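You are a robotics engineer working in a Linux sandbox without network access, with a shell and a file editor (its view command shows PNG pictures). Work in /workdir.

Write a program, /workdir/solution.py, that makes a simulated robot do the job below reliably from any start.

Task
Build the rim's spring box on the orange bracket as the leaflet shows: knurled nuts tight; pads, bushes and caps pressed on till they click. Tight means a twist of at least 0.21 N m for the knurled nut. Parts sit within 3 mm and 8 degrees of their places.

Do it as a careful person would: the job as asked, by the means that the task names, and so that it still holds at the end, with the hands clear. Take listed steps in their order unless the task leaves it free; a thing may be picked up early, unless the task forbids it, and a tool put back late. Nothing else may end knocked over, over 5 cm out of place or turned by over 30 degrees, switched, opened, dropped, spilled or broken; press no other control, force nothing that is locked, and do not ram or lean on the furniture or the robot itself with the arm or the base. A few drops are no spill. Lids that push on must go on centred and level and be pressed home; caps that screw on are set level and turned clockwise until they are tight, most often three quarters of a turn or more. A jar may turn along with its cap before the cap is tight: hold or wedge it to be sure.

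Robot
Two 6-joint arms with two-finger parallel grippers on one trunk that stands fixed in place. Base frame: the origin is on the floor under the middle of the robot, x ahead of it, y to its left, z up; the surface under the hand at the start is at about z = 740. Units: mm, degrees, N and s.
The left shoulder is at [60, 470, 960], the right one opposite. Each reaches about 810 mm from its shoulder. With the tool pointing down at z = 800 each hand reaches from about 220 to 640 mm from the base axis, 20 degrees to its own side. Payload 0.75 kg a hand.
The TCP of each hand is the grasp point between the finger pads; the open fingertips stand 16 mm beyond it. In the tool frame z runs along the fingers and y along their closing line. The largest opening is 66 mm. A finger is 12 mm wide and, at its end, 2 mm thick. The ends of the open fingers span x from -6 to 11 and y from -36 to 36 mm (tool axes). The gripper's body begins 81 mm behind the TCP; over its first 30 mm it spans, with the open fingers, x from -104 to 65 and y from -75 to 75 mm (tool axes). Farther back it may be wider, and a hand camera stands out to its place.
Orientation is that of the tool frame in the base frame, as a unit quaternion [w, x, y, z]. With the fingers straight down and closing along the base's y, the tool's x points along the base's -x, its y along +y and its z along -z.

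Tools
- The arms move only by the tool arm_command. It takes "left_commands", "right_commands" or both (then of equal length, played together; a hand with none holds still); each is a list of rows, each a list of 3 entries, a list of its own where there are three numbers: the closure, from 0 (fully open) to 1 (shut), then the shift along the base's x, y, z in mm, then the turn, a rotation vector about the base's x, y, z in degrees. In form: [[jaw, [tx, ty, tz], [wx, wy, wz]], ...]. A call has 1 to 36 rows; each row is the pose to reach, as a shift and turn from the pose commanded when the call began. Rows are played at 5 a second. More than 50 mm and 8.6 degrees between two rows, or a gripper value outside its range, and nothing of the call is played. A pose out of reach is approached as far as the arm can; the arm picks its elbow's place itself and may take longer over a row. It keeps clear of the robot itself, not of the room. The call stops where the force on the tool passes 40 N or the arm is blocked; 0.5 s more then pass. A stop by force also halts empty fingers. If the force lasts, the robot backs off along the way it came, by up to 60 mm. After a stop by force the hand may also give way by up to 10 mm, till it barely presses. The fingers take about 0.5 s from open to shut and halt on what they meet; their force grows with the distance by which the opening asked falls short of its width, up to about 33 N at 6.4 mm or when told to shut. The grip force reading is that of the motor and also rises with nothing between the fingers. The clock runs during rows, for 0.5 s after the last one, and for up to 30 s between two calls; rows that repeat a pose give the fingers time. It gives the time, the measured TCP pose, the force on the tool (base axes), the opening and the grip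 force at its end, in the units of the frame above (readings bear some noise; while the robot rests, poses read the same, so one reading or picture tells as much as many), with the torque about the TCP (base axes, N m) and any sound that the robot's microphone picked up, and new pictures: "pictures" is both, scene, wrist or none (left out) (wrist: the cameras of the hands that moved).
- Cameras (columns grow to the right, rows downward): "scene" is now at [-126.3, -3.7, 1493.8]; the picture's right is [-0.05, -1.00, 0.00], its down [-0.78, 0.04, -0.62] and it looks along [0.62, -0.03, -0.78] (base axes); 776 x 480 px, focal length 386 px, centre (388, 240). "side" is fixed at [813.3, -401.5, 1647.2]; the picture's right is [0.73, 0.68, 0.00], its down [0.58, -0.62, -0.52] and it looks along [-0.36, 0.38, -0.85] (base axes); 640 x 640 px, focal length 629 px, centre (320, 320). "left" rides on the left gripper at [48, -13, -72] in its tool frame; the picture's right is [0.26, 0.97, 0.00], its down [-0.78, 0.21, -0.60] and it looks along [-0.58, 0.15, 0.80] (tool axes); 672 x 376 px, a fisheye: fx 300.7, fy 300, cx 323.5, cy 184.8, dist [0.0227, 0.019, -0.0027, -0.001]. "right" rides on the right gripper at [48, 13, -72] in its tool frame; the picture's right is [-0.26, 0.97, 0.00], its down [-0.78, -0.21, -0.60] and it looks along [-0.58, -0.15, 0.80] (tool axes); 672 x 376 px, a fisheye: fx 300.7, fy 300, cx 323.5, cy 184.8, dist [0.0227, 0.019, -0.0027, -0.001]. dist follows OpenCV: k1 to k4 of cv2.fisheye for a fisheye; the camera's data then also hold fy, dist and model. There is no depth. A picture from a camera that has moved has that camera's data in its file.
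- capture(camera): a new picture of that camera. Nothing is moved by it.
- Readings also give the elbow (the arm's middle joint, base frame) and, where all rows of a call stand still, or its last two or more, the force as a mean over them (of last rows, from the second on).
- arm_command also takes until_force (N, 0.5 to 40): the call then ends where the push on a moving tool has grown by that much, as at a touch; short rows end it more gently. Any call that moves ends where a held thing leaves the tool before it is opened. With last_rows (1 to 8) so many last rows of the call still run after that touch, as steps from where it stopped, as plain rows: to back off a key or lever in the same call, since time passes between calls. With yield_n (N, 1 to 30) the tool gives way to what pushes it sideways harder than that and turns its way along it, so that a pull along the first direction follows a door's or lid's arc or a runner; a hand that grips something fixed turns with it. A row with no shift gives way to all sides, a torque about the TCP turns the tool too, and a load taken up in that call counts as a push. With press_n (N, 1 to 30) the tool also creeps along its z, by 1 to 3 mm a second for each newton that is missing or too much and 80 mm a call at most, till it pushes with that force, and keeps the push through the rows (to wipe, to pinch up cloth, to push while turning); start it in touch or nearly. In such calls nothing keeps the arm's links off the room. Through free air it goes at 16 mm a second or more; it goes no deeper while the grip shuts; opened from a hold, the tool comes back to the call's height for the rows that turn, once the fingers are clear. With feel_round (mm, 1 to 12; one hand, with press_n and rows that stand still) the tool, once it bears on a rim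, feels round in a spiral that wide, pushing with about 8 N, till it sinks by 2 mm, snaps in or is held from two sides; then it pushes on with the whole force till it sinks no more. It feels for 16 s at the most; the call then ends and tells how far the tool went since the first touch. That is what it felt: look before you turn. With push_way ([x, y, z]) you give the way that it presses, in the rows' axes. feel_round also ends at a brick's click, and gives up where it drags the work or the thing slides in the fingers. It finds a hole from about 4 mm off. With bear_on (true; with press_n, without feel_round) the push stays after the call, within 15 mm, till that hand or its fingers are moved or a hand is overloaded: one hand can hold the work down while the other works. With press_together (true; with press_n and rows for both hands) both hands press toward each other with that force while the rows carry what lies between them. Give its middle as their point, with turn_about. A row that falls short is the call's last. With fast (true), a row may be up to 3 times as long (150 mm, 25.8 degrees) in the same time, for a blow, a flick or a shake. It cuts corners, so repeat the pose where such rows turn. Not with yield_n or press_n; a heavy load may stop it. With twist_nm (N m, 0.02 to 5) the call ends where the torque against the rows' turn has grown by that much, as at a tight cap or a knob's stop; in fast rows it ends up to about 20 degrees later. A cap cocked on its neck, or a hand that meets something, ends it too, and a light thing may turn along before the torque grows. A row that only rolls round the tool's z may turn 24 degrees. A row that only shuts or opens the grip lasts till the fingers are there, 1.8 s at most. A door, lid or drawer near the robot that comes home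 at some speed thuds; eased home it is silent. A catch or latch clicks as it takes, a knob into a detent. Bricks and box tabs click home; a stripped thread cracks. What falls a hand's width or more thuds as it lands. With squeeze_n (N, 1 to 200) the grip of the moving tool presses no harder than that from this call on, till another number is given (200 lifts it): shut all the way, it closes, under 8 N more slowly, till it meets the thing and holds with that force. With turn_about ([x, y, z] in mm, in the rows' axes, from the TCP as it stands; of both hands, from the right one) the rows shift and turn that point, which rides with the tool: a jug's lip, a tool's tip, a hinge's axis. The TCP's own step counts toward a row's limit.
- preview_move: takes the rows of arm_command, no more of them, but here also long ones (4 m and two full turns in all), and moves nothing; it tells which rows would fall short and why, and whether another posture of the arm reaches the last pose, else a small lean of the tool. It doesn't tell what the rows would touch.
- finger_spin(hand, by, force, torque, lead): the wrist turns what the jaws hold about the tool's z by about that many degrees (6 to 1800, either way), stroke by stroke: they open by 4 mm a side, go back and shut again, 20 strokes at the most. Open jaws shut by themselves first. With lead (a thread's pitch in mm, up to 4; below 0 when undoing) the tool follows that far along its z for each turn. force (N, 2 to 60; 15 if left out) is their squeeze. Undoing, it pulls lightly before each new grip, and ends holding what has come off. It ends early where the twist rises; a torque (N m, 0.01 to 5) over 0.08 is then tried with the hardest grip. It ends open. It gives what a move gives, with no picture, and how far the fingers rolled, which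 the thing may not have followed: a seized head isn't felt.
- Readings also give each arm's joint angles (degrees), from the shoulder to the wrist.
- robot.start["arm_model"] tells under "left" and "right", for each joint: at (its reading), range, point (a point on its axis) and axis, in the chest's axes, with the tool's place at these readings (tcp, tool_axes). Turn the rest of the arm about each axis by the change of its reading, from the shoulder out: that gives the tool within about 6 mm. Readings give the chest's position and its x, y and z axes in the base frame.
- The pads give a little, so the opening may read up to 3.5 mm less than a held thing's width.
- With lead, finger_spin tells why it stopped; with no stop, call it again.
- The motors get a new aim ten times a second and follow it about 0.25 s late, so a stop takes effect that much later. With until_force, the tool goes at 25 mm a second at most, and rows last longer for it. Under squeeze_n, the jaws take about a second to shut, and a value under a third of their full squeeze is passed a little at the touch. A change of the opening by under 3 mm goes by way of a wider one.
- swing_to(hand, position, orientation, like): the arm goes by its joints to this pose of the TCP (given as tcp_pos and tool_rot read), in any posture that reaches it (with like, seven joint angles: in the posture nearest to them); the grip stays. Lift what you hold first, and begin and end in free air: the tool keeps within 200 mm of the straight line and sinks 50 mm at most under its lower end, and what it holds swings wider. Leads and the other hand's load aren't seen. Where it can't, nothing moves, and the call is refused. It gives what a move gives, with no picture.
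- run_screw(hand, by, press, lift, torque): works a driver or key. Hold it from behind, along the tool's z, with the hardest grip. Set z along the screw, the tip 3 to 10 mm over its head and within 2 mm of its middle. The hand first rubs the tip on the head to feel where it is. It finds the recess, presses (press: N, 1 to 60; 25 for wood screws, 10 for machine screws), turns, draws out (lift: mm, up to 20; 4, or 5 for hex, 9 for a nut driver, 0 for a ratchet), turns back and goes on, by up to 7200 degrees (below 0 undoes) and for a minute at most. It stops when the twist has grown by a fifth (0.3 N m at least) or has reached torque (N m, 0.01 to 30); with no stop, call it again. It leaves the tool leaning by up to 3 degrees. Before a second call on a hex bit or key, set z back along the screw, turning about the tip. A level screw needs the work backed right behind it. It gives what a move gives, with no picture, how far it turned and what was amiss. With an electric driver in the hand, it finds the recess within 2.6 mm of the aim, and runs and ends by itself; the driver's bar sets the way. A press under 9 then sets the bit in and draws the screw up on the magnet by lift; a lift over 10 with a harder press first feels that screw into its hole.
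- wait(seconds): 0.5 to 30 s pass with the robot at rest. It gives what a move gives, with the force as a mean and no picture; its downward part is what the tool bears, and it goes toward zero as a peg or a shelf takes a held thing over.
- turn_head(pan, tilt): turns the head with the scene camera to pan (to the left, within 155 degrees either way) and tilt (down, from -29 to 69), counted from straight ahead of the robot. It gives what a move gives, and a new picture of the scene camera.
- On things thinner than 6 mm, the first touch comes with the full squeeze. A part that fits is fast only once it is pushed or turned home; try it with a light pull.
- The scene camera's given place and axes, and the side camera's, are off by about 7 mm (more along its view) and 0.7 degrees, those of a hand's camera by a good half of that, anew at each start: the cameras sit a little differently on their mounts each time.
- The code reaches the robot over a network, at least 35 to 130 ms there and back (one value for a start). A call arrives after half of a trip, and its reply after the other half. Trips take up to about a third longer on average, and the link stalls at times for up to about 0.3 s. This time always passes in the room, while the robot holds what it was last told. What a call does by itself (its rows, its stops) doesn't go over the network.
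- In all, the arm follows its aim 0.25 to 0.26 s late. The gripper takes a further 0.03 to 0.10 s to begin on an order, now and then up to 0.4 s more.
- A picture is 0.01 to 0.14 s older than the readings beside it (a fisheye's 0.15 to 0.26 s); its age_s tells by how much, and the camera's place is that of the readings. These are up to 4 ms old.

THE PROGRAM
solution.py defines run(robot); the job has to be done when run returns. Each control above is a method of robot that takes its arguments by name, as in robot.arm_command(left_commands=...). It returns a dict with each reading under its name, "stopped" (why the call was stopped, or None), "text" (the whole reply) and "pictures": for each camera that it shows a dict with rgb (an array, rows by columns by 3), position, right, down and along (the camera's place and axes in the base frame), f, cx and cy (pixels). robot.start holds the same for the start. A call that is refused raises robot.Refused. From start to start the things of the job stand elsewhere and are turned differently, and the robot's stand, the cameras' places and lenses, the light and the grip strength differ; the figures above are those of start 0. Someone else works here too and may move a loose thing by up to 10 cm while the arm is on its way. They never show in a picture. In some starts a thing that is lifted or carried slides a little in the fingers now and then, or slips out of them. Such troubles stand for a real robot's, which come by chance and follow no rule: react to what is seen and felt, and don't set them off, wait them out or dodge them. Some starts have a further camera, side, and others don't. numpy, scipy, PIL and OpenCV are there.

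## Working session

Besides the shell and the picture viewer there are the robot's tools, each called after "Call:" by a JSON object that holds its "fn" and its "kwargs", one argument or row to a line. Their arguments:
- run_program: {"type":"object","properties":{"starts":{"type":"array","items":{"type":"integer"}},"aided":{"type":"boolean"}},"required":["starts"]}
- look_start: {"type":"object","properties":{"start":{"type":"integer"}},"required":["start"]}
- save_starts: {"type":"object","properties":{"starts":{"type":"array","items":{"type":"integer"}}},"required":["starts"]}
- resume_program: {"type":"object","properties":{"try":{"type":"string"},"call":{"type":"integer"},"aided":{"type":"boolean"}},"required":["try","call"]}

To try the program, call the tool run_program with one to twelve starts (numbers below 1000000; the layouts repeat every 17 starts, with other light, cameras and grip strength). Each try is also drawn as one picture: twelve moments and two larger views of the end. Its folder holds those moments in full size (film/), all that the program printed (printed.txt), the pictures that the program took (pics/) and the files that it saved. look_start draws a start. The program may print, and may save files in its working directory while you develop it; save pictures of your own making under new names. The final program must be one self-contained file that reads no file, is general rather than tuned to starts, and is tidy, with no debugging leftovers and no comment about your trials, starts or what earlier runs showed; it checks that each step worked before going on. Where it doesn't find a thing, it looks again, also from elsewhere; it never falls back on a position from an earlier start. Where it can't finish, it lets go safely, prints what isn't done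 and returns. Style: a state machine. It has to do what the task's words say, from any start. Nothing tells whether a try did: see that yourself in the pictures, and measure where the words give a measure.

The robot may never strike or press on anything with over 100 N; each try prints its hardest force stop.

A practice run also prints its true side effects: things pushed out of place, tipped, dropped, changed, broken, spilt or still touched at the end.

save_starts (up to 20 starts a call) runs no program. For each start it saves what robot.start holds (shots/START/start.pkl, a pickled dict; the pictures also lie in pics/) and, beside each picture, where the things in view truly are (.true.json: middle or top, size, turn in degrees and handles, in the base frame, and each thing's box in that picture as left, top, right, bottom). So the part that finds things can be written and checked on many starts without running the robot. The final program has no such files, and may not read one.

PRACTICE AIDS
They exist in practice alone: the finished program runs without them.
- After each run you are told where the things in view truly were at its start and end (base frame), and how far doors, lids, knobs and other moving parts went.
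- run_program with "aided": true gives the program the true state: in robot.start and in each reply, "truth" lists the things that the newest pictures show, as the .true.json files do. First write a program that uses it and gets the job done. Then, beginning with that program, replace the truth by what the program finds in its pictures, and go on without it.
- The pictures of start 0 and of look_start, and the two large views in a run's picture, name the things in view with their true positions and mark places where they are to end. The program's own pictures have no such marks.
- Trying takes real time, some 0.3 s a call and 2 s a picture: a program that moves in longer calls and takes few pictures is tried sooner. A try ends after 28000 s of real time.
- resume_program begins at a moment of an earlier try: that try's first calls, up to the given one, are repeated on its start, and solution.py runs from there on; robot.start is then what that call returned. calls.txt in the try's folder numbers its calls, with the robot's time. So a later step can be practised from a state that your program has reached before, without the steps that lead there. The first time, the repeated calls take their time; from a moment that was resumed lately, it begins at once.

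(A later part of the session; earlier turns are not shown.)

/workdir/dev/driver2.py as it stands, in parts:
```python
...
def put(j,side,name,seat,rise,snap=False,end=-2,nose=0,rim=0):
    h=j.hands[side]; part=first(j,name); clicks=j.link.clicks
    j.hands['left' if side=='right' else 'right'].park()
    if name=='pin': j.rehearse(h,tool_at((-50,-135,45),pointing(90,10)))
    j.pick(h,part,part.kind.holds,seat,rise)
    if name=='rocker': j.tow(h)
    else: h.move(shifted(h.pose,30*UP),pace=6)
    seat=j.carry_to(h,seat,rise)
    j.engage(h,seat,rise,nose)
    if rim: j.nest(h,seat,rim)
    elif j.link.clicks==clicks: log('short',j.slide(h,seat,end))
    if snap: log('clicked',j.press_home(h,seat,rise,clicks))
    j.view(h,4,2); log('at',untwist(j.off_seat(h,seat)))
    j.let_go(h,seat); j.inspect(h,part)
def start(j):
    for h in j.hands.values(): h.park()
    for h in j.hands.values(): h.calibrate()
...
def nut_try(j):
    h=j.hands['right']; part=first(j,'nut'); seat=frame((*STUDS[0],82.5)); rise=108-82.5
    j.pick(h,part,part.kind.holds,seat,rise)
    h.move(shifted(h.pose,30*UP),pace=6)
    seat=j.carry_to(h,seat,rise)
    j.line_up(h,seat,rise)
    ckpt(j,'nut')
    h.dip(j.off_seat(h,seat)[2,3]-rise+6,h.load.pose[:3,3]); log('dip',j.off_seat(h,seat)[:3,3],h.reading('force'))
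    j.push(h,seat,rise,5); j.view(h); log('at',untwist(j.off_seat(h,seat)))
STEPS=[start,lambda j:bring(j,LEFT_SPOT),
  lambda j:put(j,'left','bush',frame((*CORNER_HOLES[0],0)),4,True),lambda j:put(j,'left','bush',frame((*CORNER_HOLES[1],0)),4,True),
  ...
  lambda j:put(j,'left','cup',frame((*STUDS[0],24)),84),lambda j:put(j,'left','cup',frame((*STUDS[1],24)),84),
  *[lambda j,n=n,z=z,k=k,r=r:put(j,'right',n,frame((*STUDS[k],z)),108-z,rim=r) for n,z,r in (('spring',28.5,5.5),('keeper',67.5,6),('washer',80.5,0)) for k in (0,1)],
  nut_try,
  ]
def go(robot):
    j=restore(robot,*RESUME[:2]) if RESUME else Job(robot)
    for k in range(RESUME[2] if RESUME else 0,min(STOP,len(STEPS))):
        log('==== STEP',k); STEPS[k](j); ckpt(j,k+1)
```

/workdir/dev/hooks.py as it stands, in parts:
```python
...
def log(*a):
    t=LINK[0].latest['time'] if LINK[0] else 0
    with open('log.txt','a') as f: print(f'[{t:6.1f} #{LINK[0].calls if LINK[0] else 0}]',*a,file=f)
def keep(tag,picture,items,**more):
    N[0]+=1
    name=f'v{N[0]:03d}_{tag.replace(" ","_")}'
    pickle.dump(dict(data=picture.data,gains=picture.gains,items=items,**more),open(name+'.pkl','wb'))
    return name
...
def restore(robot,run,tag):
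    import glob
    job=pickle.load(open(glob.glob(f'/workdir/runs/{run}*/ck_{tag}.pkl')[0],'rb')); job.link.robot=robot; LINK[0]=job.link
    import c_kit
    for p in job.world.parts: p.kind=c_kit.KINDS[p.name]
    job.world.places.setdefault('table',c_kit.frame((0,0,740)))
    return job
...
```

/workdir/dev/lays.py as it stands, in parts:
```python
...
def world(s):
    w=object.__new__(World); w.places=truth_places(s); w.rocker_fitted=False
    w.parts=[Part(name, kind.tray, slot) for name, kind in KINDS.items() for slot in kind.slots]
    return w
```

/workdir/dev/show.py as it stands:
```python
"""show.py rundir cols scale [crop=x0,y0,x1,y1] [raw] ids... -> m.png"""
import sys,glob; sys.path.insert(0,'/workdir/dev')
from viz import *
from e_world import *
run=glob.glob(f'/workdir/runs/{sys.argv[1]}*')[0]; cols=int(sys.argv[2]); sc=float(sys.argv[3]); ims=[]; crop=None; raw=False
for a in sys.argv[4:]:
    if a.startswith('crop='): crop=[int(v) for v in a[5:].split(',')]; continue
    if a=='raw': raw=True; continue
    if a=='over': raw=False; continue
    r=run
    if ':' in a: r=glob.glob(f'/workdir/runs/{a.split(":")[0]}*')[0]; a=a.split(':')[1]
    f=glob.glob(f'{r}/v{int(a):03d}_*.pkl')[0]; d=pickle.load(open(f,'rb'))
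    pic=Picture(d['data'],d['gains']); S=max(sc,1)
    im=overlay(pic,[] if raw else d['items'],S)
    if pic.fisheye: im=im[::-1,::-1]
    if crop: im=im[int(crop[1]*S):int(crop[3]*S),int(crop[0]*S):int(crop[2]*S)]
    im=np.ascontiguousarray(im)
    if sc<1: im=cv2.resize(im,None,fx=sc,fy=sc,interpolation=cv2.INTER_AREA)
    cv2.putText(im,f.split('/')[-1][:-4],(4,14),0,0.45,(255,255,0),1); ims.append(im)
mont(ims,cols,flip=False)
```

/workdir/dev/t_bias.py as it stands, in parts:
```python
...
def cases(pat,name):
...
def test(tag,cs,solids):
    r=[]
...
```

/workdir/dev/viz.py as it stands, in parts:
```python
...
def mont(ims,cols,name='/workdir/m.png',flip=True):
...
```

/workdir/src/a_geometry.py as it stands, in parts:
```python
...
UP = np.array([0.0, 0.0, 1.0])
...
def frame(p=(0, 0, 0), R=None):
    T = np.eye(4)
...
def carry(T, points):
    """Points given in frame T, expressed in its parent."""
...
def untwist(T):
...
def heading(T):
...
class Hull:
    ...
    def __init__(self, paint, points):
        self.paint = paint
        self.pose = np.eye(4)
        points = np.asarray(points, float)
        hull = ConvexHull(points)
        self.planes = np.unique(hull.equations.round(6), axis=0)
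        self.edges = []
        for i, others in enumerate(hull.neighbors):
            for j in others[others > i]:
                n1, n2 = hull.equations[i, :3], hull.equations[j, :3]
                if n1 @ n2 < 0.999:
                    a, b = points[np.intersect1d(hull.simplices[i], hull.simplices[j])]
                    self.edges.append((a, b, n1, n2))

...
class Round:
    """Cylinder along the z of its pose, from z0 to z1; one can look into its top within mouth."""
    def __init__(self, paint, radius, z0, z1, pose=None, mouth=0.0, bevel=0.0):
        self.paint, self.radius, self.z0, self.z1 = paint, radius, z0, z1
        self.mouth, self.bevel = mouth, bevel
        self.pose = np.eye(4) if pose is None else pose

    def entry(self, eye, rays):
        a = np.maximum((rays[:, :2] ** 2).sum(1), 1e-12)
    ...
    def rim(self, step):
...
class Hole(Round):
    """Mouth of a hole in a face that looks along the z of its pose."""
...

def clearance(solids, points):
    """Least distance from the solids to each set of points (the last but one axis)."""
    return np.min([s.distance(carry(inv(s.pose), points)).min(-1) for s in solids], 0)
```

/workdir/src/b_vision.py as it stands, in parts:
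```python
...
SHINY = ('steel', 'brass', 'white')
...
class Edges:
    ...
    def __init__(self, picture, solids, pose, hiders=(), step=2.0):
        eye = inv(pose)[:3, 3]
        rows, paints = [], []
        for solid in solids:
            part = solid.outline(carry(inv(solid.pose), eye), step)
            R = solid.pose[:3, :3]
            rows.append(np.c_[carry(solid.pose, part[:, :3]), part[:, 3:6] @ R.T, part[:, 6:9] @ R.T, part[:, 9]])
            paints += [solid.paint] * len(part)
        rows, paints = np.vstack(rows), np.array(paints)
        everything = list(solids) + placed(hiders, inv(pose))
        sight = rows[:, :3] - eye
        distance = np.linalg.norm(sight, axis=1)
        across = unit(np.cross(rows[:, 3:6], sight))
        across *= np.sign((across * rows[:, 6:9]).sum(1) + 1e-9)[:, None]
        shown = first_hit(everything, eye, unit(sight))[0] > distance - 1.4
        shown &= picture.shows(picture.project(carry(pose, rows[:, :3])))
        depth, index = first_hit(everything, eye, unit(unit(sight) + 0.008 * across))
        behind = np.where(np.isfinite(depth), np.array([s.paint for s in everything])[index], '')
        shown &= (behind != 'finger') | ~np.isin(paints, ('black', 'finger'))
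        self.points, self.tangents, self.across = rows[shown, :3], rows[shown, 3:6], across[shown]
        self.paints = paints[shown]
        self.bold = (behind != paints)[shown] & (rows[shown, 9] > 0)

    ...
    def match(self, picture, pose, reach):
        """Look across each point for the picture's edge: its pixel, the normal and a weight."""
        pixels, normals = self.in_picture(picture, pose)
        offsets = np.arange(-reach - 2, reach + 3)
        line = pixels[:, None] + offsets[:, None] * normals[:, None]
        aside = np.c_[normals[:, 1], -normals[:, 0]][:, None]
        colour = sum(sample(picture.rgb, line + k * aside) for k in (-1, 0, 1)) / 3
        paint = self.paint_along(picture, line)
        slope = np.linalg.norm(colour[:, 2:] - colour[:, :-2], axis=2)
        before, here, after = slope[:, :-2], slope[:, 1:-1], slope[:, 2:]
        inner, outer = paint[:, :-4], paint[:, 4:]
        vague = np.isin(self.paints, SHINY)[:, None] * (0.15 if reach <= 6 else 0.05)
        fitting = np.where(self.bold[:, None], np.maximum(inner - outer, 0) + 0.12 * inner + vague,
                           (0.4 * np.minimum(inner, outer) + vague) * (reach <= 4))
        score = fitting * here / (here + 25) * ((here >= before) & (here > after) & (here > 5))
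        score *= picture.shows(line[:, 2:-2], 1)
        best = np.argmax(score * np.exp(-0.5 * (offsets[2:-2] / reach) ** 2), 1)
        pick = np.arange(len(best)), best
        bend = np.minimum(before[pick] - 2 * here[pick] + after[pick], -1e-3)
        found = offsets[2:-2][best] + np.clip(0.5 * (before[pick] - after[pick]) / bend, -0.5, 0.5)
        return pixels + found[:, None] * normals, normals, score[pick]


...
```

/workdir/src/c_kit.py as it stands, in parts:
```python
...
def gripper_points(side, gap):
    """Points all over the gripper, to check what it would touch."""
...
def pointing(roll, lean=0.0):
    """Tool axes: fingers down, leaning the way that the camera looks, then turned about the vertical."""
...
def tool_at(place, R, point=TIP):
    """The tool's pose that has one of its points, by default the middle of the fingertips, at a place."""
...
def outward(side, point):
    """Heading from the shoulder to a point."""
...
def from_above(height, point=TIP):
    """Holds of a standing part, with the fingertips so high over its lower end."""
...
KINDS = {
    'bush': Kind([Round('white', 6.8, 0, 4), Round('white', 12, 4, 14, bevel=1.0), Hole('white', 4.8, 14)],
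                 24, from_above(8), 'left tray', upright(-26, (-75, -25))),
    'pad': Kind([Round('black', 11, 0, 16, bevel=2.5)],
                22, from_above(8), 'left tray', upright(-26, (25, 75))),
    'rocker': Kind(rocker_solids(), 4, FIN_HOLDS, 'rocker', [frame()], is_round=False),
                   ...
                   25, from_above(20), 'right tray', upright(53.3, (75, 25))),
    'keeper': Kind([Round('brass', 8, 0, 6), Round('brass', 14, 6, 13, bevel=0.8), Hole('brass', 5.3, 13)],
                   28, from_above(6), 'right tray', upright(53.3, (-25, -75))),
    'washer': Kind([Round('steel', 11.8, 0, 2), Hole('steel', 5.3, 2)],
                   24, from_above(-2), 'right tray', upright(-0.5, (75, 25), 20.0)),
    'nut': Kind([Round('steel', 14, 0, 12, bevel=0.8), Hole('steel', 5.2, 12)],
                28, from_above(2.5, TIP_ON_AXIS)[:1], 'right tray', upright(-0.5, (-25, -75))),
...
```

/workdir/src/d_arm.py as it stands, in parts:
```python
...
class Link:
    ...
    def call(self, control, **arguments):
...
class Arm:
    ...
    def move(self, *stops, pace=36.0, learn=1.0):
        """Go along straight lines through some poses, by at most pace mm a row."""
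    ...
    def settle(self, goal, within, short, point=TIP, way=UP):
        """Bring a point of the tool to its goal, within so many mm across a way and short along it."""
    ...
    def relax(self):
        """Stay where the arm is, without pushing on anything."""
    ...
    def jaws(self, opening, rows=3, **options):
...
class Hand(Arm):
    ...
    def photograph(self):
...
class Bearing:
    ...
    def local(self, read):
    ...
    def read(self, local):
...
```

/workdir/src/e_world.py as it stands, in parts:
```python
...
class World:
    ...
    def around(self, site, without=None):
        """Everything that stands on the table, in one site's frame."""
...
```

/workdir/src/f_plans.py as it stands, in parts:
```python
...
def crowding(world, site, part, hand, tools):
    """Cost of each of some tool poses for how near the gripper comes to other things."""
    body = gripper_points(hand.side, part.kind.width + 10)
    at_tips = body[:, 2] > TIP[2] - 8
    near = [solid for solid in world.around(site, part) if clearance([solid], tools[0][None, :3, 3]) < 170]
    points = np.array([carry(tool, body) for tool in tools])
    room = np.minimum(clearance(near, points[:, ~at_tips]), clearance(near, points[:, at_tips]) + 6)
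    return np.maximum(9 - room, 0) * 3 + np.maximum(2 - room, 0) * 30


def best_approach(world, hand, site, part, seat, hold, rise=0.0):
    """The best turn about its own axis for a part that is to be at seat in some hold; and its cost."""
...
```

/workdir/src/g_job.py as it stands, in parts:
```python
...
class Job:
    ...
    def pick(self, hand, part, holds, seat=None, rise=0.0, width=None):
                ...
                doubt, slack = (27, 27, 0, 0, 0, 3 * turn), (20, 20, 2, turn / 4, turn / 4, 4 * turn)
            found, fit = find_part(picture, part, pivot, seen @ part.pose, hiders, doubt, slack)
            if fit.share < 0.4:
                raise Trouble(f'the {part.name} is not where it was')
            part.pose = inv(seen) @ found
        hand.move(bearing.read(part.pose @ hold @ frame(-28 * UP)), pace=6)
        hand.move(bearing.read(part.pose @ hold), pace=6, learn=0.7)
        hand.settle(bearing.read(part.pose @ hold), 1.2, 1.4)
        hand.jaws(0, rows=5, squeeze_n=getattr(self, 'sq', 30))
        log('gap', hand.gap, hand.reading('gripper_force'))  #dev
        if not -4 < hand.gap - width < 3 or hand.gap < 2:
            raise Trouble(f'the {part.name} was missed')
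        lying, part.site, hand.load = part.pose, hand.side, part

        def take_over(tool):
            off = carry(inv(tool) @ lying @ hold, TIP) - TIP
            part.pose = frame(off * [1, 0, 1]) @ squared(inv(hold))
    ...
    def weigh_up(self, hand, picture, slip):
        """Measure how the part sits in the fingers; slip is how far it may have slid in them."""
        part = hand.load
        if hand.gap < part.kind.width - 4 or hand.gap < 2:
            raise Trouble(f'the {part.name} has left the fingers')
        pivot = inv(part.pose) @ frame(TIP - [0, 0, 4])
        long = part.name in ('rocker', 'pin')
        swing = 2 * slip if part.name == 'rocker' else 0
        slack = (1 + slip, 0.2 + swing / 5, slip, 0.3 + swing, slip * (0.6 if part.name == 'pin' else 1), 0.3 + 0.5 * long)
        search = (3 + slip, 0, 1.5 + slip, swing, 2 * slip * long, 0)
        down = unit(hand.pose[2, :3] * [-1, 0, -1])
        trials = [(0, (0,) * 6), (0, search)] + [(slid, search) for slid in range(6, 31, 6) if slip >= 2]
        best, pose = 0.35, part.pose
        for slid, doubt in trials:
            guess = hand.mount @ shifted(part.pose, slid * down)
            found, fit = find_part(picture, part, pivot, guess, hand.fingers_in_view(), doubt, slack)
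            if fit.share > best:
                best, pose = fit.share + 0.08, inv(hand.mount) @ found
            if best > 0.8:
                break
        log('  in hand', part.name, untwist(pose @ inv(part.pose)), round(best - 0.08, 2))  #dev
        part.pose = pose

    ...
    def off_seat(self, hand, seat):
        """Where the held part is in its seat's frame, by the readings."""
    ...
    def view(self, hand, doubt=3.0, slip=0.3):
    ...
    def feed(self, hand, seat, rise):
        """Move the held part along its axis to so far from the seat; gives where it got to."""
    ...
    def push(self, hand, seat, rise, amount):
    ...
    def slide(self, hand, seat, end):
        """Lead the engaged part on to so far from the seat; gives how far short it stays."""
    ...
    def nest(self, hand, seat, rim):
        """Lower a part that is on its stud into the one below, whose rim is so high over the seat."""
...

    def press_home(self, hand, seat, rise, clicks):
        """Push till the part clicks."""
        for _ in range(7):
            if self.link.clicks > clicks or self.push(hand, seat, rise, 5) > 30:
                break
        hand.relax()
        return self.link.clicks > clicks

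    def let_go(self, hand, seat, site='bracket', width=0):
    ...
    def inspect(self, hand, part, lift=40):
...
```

View /workdir/m.png

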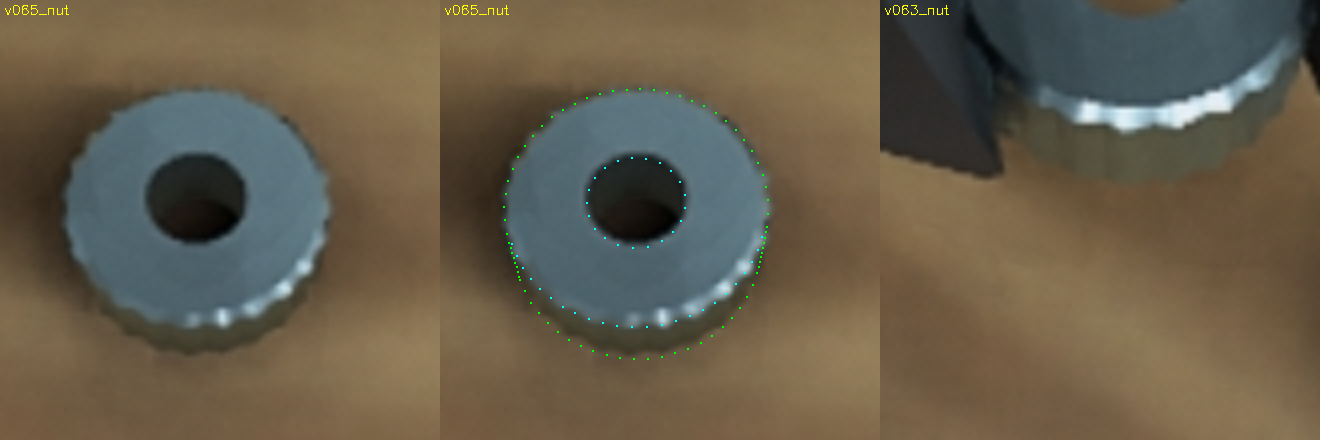

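```bash
cd /workdir; python3 - <<'E'
s=open('src/c_kit.py').read()
s=s.replace("""[Round('brass', 8, 0, 6), Round('brass', 14, 6, 13, bevel=0.8), Hole('brass', 5.3, 13)],
                   28, from_above(6)""","""[Round('brass', 8, 0, 5), Round('brass', 13.5, 5, 13, bevel=2.0), Hole('brass', 5.3, 13)],
                   28, from_above(5)""")
s=s.replace("Round('steel', 14, 0, 12, bevel=0.8), Hole('steel', 5.2, 12)","Round('steel', 13.8, 0, 12, bevel=0.6), Hole('steel', 5.2, 12)")
open('src/c_kit.py','w').write(s)
s=open('src/b_vision.py').read()
s=s.replace("""        rows, paints = [], []
        for solid in solids:""","""        rows, paints, holes = [], [], []
        for solid in solids:""")
s=s.replace("""            paints += [solid.paint] * len(part)
""","""            paints += [solid.paint] * len(part)
            holes += [isinstance(solid, Hole) and solid.paint in SHINY] * len(part)
""")
s=s.replace("""        self.paints = paints[shown]
""","""        self.paints, self.holes = paints[shown], np.array(holes)[shown]
""")
s=s.replace("""        return pixels + found[:, None] * normals, normals, score[pick]""","""        return pixels + found[:, None] * normals, normals, score[pick] * (1 + 3 * self.holes)""")
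s=s.replace("""(0.4 * np.minimum(inner, outer) + vague) * (reach <= 4))""","""(0.4 * np.minimum(inner, outer) + vague) * (reach <= 4 + 2 * self.holes)[:, None])""")
open('src/b_vision.py','w').write(s)
s=open('src/g_job.py').read()
s=s.replace("squeeze_n=getattr(self, 'sq', 30)","squeeze_n=30")
s=s.replace("""        trials = [(0, (0,) * 6), (0, search)] + [(slid, search) for slid in range(6, 31, 6) if slip >= 2]""","""        slides = range(6, 31 if part.name in ('spring', 'rocker') else 7, 6)
        trials = [(0, (0,) * 6), (0, search)] + [(slid, search) for slid in slides if slip >= 2]""")
s=s.replace("""            if fit.share > best:
                best, pose = fit.share + 0.08""","""            if fit.share > best + 0.1 * bool(slid):
                best, pose = fit.share + 0.08""")
s=s.replace('''    def press_home(''','''    def pinch_stack(self, hand, seat):
        """Shut the jaws on a keeper and the spring under it, crosswise, so that it drops into the spring."""
        bearing = self.world.bearing(hand, 'bracket')
        for roll in (-90, 0):
            level = pointing(outward(hand.side, carry(bearing.place, seat[:3, 3])) - heading(bearing.place) + roll)
            tool = bearing.read(tool_at(seat[:3, 3] + 0.5 * UP, level))
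            hand.move(tool, pace=6)
            hand.settle(tool, 1.5, 1.5)
            hand.jaws(0, rows=5, squeeze_n=30)
            log('pinch gap', hand.gap, bearing.local(hand.pose)[:3, 3])  #dev
            hand.jaws(42, squeeze_n=200)

    def press_home(''')
open('src/g_job.py','w').write(s)
s=open('dev/driver2.py').read()
s=s.replace("    if rim: j.nest(h,seat,rim)\n","    if name=='spring': j.nest(h,seat,rim)\n    elif name=='keeper': log('short',j.slide(h,seat,4))\n")
s=s.replace("    j.let_go(h,seat); j.inspect(h,part)\ndef start","    j.let_go(h,seat); j.inspect(h,part)\n    if name=='keeper': h.opening=42; j.pinch_stack(h,seat); j.inspect(h,part)\ndef start")
s=s.replace("108-z,rim=r) for n,z,r in (('spring',28.5,5.5),('keeper',67.5,6),('washer',80.5,0))","108-z,rim=r,end=4) for n,z,r in (('spring',28.5,5.5),('keeper',68.5,5),('washer',81.5,0))")
s=s.replace("82.5","83.5")
open('dev/driver2.py','w').write(s)
E
python3 - <<'E'
import sys; sys.path.insert(0,'/workdir/dev')
from t_bias import *
for n in ('keeper','nut','bush'): test(n,cases('037',n),KINDS[n].solids)
E
cp dev/driver2.py solution.py
```

```text
keeper 16 dz -1.80 sd 1.12 share 0.80 min 0.66
nut 13 dz -1.35 sd 0.36 share 0.93 min 0.90
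bush 16 dz -0.70 sd 0.41 share 0.97 min 0.92
```

Call:
{"fn": "resume_program", "kwargs": {
  "try": "034_start0",
  "call": 494
}}

```text
start 0: the program ran to its end; ended at 1130 s after 143 calls; force stops 0; side effects: sb nut0 is still touched; picture: runs/038_start0/film.png
truly, at the start (base frame, mm): rim bracket middle [587.0, 13.0, 794.0], turned -82.0 degrees; rocker plate middle [647.0, 245.0, 754.0], turned -95.0 degrees; hinge pin middle [671.0, -267.0, 770.0], turned 0.0 degrees; spring cup middle [471.0, 290.0, 757.0], turned -117.0 degrees; coil spring middle [574.0, -196.0, 774.0], turned -99.0 degrees; spring keeper middle [559.0, -295.0, 758.0], turned -99.0 degrees; keeper washer middle [521.0, -188.0, 761.0], turned -99.0 degrees; spring cup middle [448.0, 245.0, 757.0], turned -117.0 degrees; coil spring middle [566.0, -245.0, 774.0], turned -29.0 degrees; spring keeper middle [551.0, -344.0, 758.0], turned -99.0 degrees; keeper washer middle [514.0, -238.0, 761.0], turned -99.0 degrees; pin cap middle [670.0, -147.0, 770.0], turned 0.0 degrees; bump pad middle [447.0, 358.0, 760.0], turned -117.0 degrees; mounting bush middle [402.0, 269.0, 759.0], turned -117.0 degrees; knurled nut middle [507.0, -287.0, 758.0], turned -99.0 degrees; thread cap middle [463.0, -230.0, 759.0], turned -99.0 degrees
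truly, at the end (base frame, mm): rim bracket middle [308.0, 3.0, 794.0], turned -90.0 degrees; rocker plate middle [314.0, 4.0, 775.0], turned -90.0 degrees; hinge pin middle [259.0, 4.0, 771.0], turned 0.0 degrees; spring cup middle [330.0, -25.0, 770.0], turned -136.0 degrees; coil spring middle [330.0, 30.0, 791.0], turned -74.0 degrees; spring keeper middle [330.0, 30.0, 815.0], turned -50.0 degrees; keeper washer middle [331.0, 30.0, 822.0], turned -70.0 degrees; spring cup middle [330.0, 31.0, 770.0], turned -14.0 degrees; coil spring middle [330.0, -26.0, 791.0], turned 15.0 degrees; spring keeper middle [330.0, -25.0, 815.0], turned -53.0 degrees; keeper washer middle [331.0, -25.0, 822.0], turned -76.0 degrees; pin cap middle [259.0, 69.0, 771.0], turned 0.0 degrees; mounting bush middle [353.0, -71.0, 748.0], turned -130.0 degrees; knurled nut middle [330.0, 30.0, 846.0], turned -78.0 degrees; thread cap middle [455.0, -235.0, 760.0], turned 144.0 degrees; bump pad middle [366.0, 33.0, 753.0], turned 137.0 degrees
```

```bash
cd /workdir; W=150 ./L 038 . "survey|settle|play| part |sight |in hand|off " | tail -70
```

```text
494 ==== STEP 16
494 hold keeper tool [1.3 -4.9 30.] [7, 4, 7, 9]
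501 gap 26.7 32.9
503 place [2.6 -4.5 60.] 2
507 line up 0.9 11.2 [-0.2 0. -0.]
509 line up 0.6 3.9 [0.2 -0. 0.]
510 dip [-1. -0.4 39.8] [-1.3, -2.8, 0.8]
511 push 5 2.7 [-1. -0.5 36.1] [0.1 0.5 -0.1] [1.8, 1.1, 2.7]
512 feed 20.1 [-0.8 -0.8 19.] [-0.2 -0.2 0.1] [1.2, 1.9, 0.8]
513 feed 4.0 [0. 0. 7.] [0.1 -0.4 -0.1] [1.3, 0.8, 1.3]
513 short 3.0056448327177385
514 at [2.7 0.5 8.7 0.3 -0. 0.2]
518 INSPECT keeper [0.7 -0.4 2.8 0.4 0.7 0.] 0.49
521 pinch gap 25.3 [25.8 24.9 81.1]
527 pinch gap 26.6 [24.5 31.4 86.4]
530 INSPECT keeper [-0.1 0.4 -0.7 -0.4 -0.1 -0.] 0.74
530 CKPT 17 call 530
530 ==== STEP 17
530 hold keeper tool [0. 0. 24.] [1, 3, 6]
538 gap 26.8 33.4
540 place [0. 0. 60.] 0
544 line up 1.1 10.5 [-0.1 -0.5 -0.1]
549 line up 0.6 8.6 [0.3 0.2 0.1]
550 dip [-0.9 0. 35.2] [-3.6, -6.6, -0.6]
551 feed 19.6 [0. -1.1 20.7] [-0. 0. -0.1] [0.8, 0.3, 2.5]
552 feed 4.0 [0.4 -0.5 5.1] [0.1 -0.1 -0.3] [0.4, -0.7, 2.4]
552 short 1.0990187760109862
553 at [2.2 0.3 8.9 0.1 0.2 -0.2]
557 INSPECT keeper [0.9 0.5 1.5 -0.4 0.4 -0.] 0.66
561 pinch gap 26.1 [25.8 -30.6 85.9]
566 pinch gap 25.6 [24.5 -24.9 82.6]
569 INSPECT keeper [1.3 0.4 3.4 -0.4 0.8 0.] 0.8
569 CKPT 18 call 569
569 ==== STEP 18
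569 hold washer tool [1.8 -4.8 42.] [6, 4, 9, 14]
575 gap 22.3 33.1
577 place [2.7 -4.8 60.] 2
581 line up 1.5 9.6 [-0. 0.2 0.]
585 line up 0.7 10.2 [0.5 0.2 0.]
586 dip [0.5 -0.4 23.8] [1.0, -0.8, 1.8]
587 feed 4.0 [0.3 -1.1 1.6] [0.1 -0.1 0.] [1.1, 1.7, 1.4]
587 short -2.3959137091046045
588 at [-0.3 -0.9 2.4 0.2 0.6 0.3]
592 INSPECT washer [-0.7 -0.4 0.6 -0. 0.1 -0.] 0.92
592 CKPT 19 call 592
592 ==== STEP 19
592 hold washer tool [0. 0. 42.] [1, 3, 9]
598 gap 22.3 32.5
600 place [0. -0.1 60.] 0
604 line up 1.5 11.6 [-0. -0.2 -0.1]
609 line up 0.1 7.3 [0.4 0.1 -0.1]
610 dip [0. 0.3 24.8] [1.0, 0.3, 1.2]
611 push 5 2.4 [-1.4 -0.4 19.6] [0.5 1.4 -0.2] [-0.6, -1.8, 2.4]
612 feed 4.0 [-0.5 -1. 3.3] [0.1 -0. -0.1] [0.7, 1.5, 0.8]
612 short -0.725973646909452
613 at [-0.7 -0.8 4.1 0.1 0.5 -0.]
617 INSPECT washer [-0.4 -0. 1. 0.2 -0.2 0.] 0.94
617 CKPT 20 call 617
617 ==== STEP 20
617 hold nut tool [0. 0. 48.] [6]
623 gap 26.3 33.2
625 place [0.1 -0.1 60.] 3
629 line up 1.2 8.4 [0.2 -0.1 0.]
634 line up 0.1 3.7 [-0. 0.5 -0.4]
634 CKPT nut call 634
635 dip [-0.8 -0.1 19.7] [-3.0, -7.0, 0.0]
636 push 5 0.6 [-0.8 -0.1 17.4] [-0.1 1.4 -0.5] [-1.0, -2.2, 0.6]
637 at [-1.1 0.4 16.8 -0.2 1.2 -0.5]
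637 CKPT 21 call 637
```

```bash
cd /workdir; ls runs/038_start0 | grep right_tray | tr '\n' ' '; python3 dev/show.py 038 3 0.8 raw $(ls runs/038_start0 | grep right_tray | cut -c2-4 | tr '\n' ' ')
```

```text
v001_right_tray.pkl v003_right_tray.pkl v024_right_tray.pkl v026_right_tray.pkl v046_right_tray.pkl v048_right_tray.pkl v062_right_tray.pkl v064_right_tray.pkl v078_right_tray.pkl v080_right_tray.pkl 
```

View /workdir/m.png

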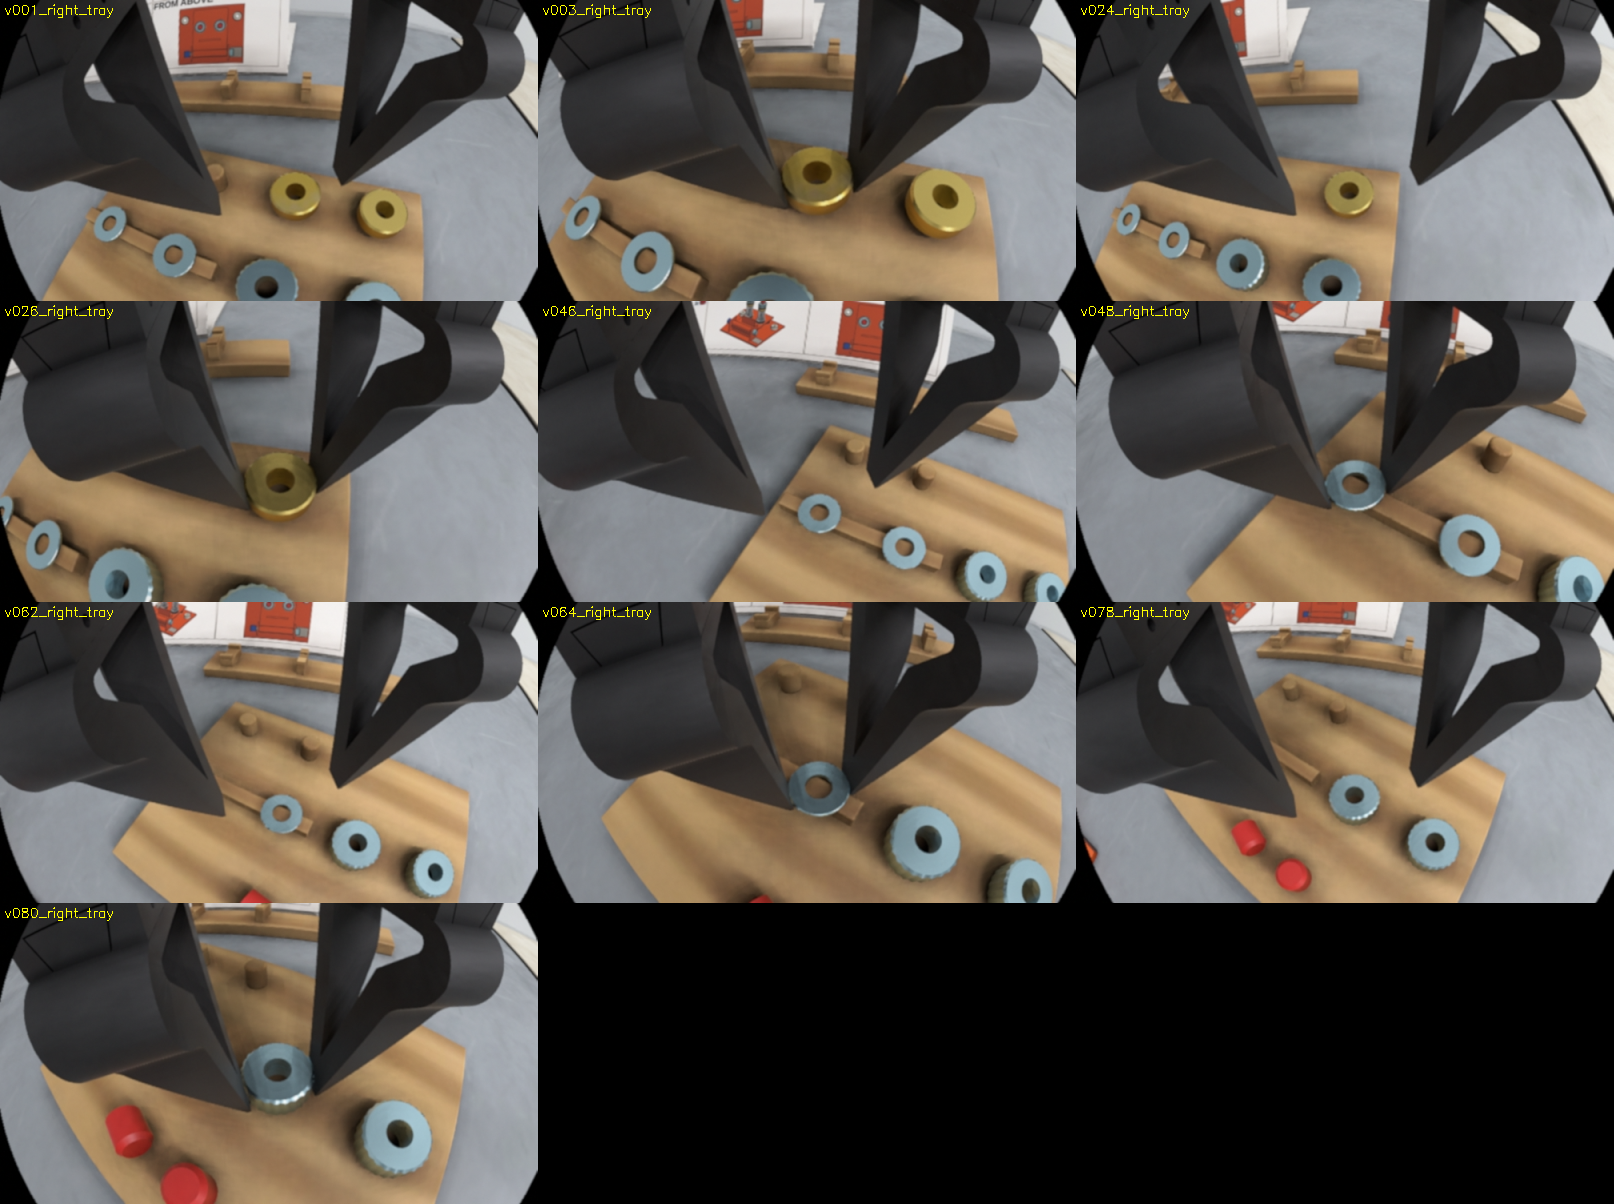

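```bash
cd /workdir; python3 - <<'E'
import sys,glob; sys.path.insert(0,'dev')
from viz import *
ims=[]
for f in sorted(glob.glob('runs/038_start0/film/*.png')):
    im=np.array(Image.open(f).convert('RGB'))[200:300,420:560]; im=cv2.resize(im,None,fx=2.4,fy=2.4,interpolation=cv2.INTER_CUBIC)
    cv2.putText(im,f.split('/')[-1],(4,14),0,0.5,(255,255,0),1); ims.append(im)
mont(ims,4,flip=False)
E
grep -E "#(57[0-7])\]" runs/038_start0/log.txt | grep -E "play|settle" | cut -c1-200
```

```text
[1021.1 #570]       play 16 cmd [29.5 43.1 71.9  1.6 61.  -2.9] q [30.9 41.8 73.7  2.  59.4 -2.9] sag [-1.2 -0.4 -0.5 -0.2  1.2 -0. ] 518 [0.6, 0.1, 2.3]
[1023.2 #572]       play 6 cmd [29.4 45.2 69.5  1.  59.8 -3. ] q [30.9 43.8 72.6  1.3 57.7 -3.1] sag [-1.3  0.3 -2.3 -0.6  1.9  0.1] 521 [-5.3, -3.8, 1.5]
[1025.4 #573]       play 8 cmd [29.3 48.6 68.9  1.9 57.3 -3.1] q [30.9 46.9 72.6  2.1 54.8 -3.2] sag [-1.4  0.4 -2.6 -0.1  2.3  0.1] 521 [-4.4, -2.3, 1.3]
[1025.4 #573]     settle [-1.6  0.7  0. ] 1.8 0.0 tilt 0.3
[1026.6 #574]       play 3 cmd [29.4 47.6 69.6  1.5 57.4 -2.7] q [30.8 47.  72.4  1.9 54.8 -3.1] sag [-1.4  0.6 -3.  -0.3  2.6  0.2] 522 [-0.1, 0.4, -0.5]
[1026.6 #574]     settle [-0.7  0.6 -0.2] 0.9 -0.2 tilt 0.3
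[1028.4 #575]       play 5 cmd [29.4 47.6 69.6  1.5 57.4 -2.7] q [30.7 47.  72.4  2.  54.8 -4.7] sag [-1.4  0.6 -3.  -0.5  2.5  0.3] 522 [4.3, 0.7, -1.1]
[1031.3 #577]       play 9 cmd [29.4 43.7 68.3  1.3 61.2 -4.2] q [30.7 44.2 71.2  1.7 58.9 -4.2] sag [-1.4  0.6 -3.  -0.5  2.5  0.3] 525 [1.1, -0.1, -3.1]
```

View /workdir/m.png

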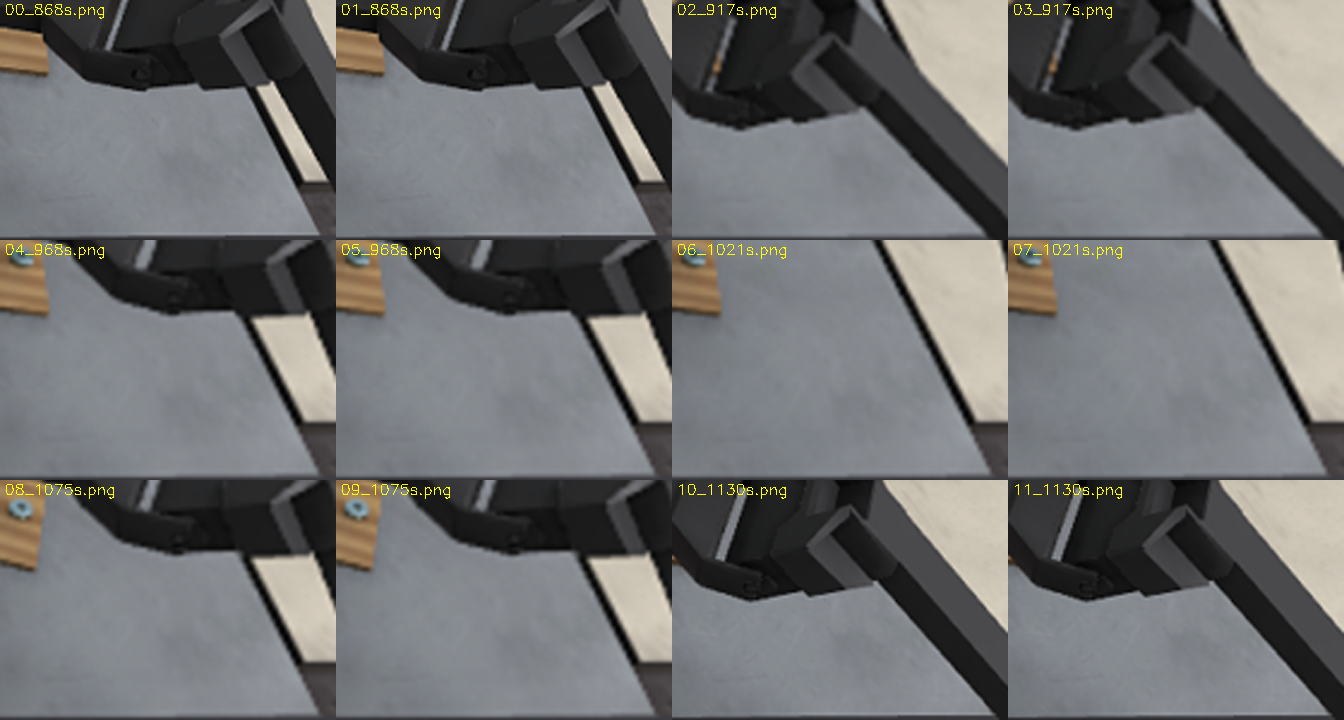

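```bash
cd /workdir
cat > solution.py <<'E'
import sys; sys.path.insert(0,'/workdir/src')
from g_job import *
import traceback
def run(robot):
    try: go(robot)
    except Exception: log(traceback.format_exc())
def go(robot):
    j=restore(robot,'038_start0',21); h=j.hands['right']; part=h.load
    seat,_=best_approach(j.world,h,'bracket',part,frame((*STUDS[0],83.5)),inv(part.pose))
    j.view(h); log('at',untwist(j.off_seat(h,seat)))
    j.feed(h,seat,10); j.push(h,seat,1,4); j.push(h,seat,1,4); j.view(h); log('at',untwist(j.off_seat(h,seat)))
    h.relax()
    for k in range(4):
        r=j.link.call('finger_spin',hand='right',by=720,force=15,torque=0.3,lead=1.5)
        log('SPIN',{a:b for a,b in r.items() if a not in('pictures','text') and not a.startswith(('left','chest'))})
        log('at',untwist(j.off_seat(h,seat)))
        keep('nut',h.photograph(),[])
E
```

```text
(no output)
```

Call:
{"fn": "resume_program", "kwargs": {
  "try": "038_start0",
  "call": 637
}}

```text
start 0: the program ran to its end; ended at 1130 s after 1 calls; force stops 1, the hardest at 46 N; side effects: none; picture: runs/039_start0/film.png
truly, at the start (base frame, mm): rim bracket middle [587.0, 13.0, 794.0], turned -82.0 degrees; rocker plate middle [647.0, 245.0, 754.0], turned -95.0 degrees; hinge pin middle [671.0, -267.0, 770.0], turned 0.0 degrees; spring cup middle [471.0, 290.0, 757.0], turned -117.0 degrees; coil spring middle [574.0, -196.0, 774.0], turned -99.0 degrees; spring keeper middle [559.0, -295.0, 758.0], turned -99.0 degrees; keeper washer middle [521.0, -188.0, 761.0], turned -99.0 degrees; spring cup middle [448.0, 245.0, 757.0], turned -117.0 degrees; coil spring middle [566.0, -245.0, 774.0], turned -29.0 degrees; spring keeper middle [551.0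, -344.0, 758.0], turned -99.0 degrees; keeper washer middle [514.0, -238.0, 761.0], turned -99.0 degrees; pin cap middle [670.0, -147.0, 770.0], turned 0.0 degrees; bump pad middle [447.0, 358.0, 760.0], turned -117.0 degrees; mounting bush middle [402.0, 269.0, 759.0], turned -117.0 degrees; knurled nut middle [507.0, -287.0, 758.0], turned -99.0 degrees; thread cap middle [463.0, -230.0, 759.0], turned -99.0 degrees
truly, at the end (base frame, mm): rim bracket middle [309.0, 4.0, 794.0], turned -89.0 degrees; rocker plate middle [315.0, 5.0, 775.0], turned -90.0 degrees; hinge pin middle [260.0, 5.0, 771.0], turned 1.0 degrees; spring cup middle [332.0, -23.0, 770.0], turned -135.0 degrees; coil spring middle [331.0, 33.0, 791.0], turned -74.0 degrees; spring keeper middle [330.0, 33.0, 815.0], turned -59.0 degrees; keeper washer middle [521.0, -188.0, 761.0], turned -99.0 degrees; spring cup middle [331.0, 33.0, 770.0], turned -14.0 degrees; coil spring middle [331.0, -22.0, 791.0], turned 16.0 degrees; spring keeper middle [554.0, -346.0, 758.0], turned -93.0 degrees; keeper washer middle [514.0, -237.0, 761.0], turned -99.0 degrees; pin cap middle [259.0, 70.0, 771.0], turned 1.0 degrees; mounting bush middle [356.0, -69.0, 748.0], turned -129.0 degrees; knurled nut middle [507.0, -287.0, 758.0], turned -99.0 degrees; thread cap middle [463.0, -230.0, 759.0], turned -99.0 degrees; bump pad middle [367.0, 35.0, 753.0], turned 138.0 degrees
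```

```bash
cd /workdir
python3 - <<'E'
s=open('src/a_geometry.py').read()
s=s.replace("""        points = np.asarray(points, float)
        hull = ConvexHull(points)""","""        self.corners = points = np.asarray(points, float)
        hull = ConvexHull(points)""")
s=s.replace("""        self.pose = np.eye(4) if pose is None else pose
""","""        self.pose = np.eye(4) if pose is None else pose
        self.corners = np.vstack([self.rim(radius) * radius + z * UP for z in (z0, z1)])
""")
s=s.replace("""def clearance(solids, points):""","""def corners_of(solids):
    return np.vstack([carry(solid.pose, solid.corners) for solid in solids])


def clearance(solids, points):""")
open('src/a_geometry.py','w').write(s)
s=open('src/f_plans.py').read()
old=s[s.index("    body = gripper_points(hand.side, part.kind.width + 10)"):s.index("    return np.maximum(9 - room")]
new='''    body = np.vstack([gripper_points(hand.side, part.kind.width + more) for more in (0, 12)])
    at_tips = body[:, 2] > TIP[2] - 8
    points = np.array([carry(tool, body) for tool in tools])
    near = [solid for solid in world.around(site, part) if clearance([solid], tools[0][None, :3, 3]) < 170]
    room = clearance(near, points[:, ~at_tips])
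    for solid in near:
        underfoot = corners_of([solid])[:, 2].max() < carry(tools[0], TIP)[2] + 1
        room = np.minimum(room, clearance([solid], points[:, at_tips]) + 9 * underfoot)
'''
s=s.replace(old,new)
open('src/f_plans.py','w').write(s)
s=open('dev/driver2.py').read()
s=s.replace("""    j.push(h,seat,rise,5); j.view(h); log('at',untwist(j.off_seat(h,seat)))
""","""    j.feed(h,seat,10); j.push(h,seat,1,4); j.push(h,seat,1,4); j.view(h); log('at',untwist(j.off_seat(h,seat)))
    h.relax()
    for k in range(5):
        r=j.link.call('finger_spin',hand='right',by=720,force=15,torque=0.3,lead=1.5)
        log('SPIN',{a:b for a,b in r.items() if a not in('pictures','text') and not a.startswith(('left','chest'))})
        log('at',untwist(j.off_seat(h,seat)))
        keep('nut',h.photograph(),[])
        if 'twist' in r['text']: break
    h.command=h.angles; h.opening=45; h.load=None; part.site='bracket'; part.pose=seat
    j.inspect(h,part)
""")
s=s.replace("('washer',81.5,0))","('washer',84.5,0))").replace("end=4)","end=1)")
s=s.replace("  nut_try,","  nut_try,lambda j:put(j,'right','thread cap',frame((*STUDS[0],96)),12,True),")
s=s.replace("STOP=21","STOP=22")
s=s.replace("        log('==== STEP',k);","        if k in (17,19): continue\n        log('==== STEP',k);")
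open('dev/driver2.py','w').write(s)
E
cp dev/driver2.py solution.py
```

```text
(no output)
```

Call:
{"fn": "resume_program", "kwargs": {
  "try": "034_start0",
  "call": 494
}}

```text
start 0: the program ran to its end; ended at 1367 s after 128 calls; force stops 0; side effects: none; picture: runs/040_start0/film.png
truly, at the start (base frame, mm): rim bracket middle [587.0, 13.0, 794.0], turned -82.0 degrees; rocker plate middle [647.0, 245.0, 754.0], turned -95.0 degrees; hinge pin middle [671.0, -267.0, 770.0], turned 0.0 degrees; spring cup middle [471.0, 290.0, 757.0], turned -117.0 degrees; coil spring middle [574.0, -196.0, 774.0], turned -99.0 degrees; spring keeper middle [559.0, -295.0, 758.0], turned -99.0 degrees; keeper washer middle [521.0, -188.0, 761.0], turned -99.0 degrees; spring cup middle [448.0, 245.0, 757.0], turned -117.0 degrees; coil spring middle [566.0, -245.0, 774.0], turned -29.0 degrees; spring keeper middle [551.0, -344.0, 758.0], turned -99.0 degrees; keeper washer middle [514.0, -238.0, 761.0], turned -99.0 degrees; pin cap middle [670.0, -147.0, 770.0], turned 0.0 degrees; bump pad middle [447.0, 358.0, 760.0], turned -117.0 degrees; mounting bush middle [402.0, 269.0, 759.0], turned -117.0 degrees; knurled nut middle [507.0, -287.0, 758.0], turned -99.0 degrees; thread cap middle [463.0, -230.0, 759.0], turned -99.0 degrees
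truly, at the end (base frame, mm): rim bracket middle [307.0, 2.0, 794.0], turned -90.0 degrees; rocker plate middle [313.0, 3.0, 775.0], turned -91.0 degrees; hinge pin middle [258.0, 4.0, 771.0], turned 0.0 degrees; spring cup middle [329.0, -26.0, 770.0], turned -136.0 degrees; coil spring middle [329.0, 30.0, 791.0], turned -76.0 degrees; spring keeper middle [330.0, 30.0, 815.0], turned 58.0 degrees; keeper washer middle [329.0, 30.0, 822.0], turned -2.0 degrees; spring cup middle [329.0, 30.0, 770.0], turned -16.0 degrees; coil spring middle [328.0, -26.0, 791.0], turned 15.0 degrees; spring keeper middle [551.0, -344.0, 758.0], turned -99.0 degrees; keeper washer middle [514.0, -237.0, 761.0], turned -99.0 degrees; pin cap middle [258.0, 68.0, 771.0], turned 0.0 degrees; mounting bush middle [352.0, -73.0, 748.0], turned -130.0 degrees; knurled nut middle [329.0, 29.0, 833.0], turned -36.0 degrees; thread cap middle [329.0, 29.0, 846.0], turned -75.0 degrees; bump pad middle [365.0, 31.0, 753.0], turned 137.0 degrees
```

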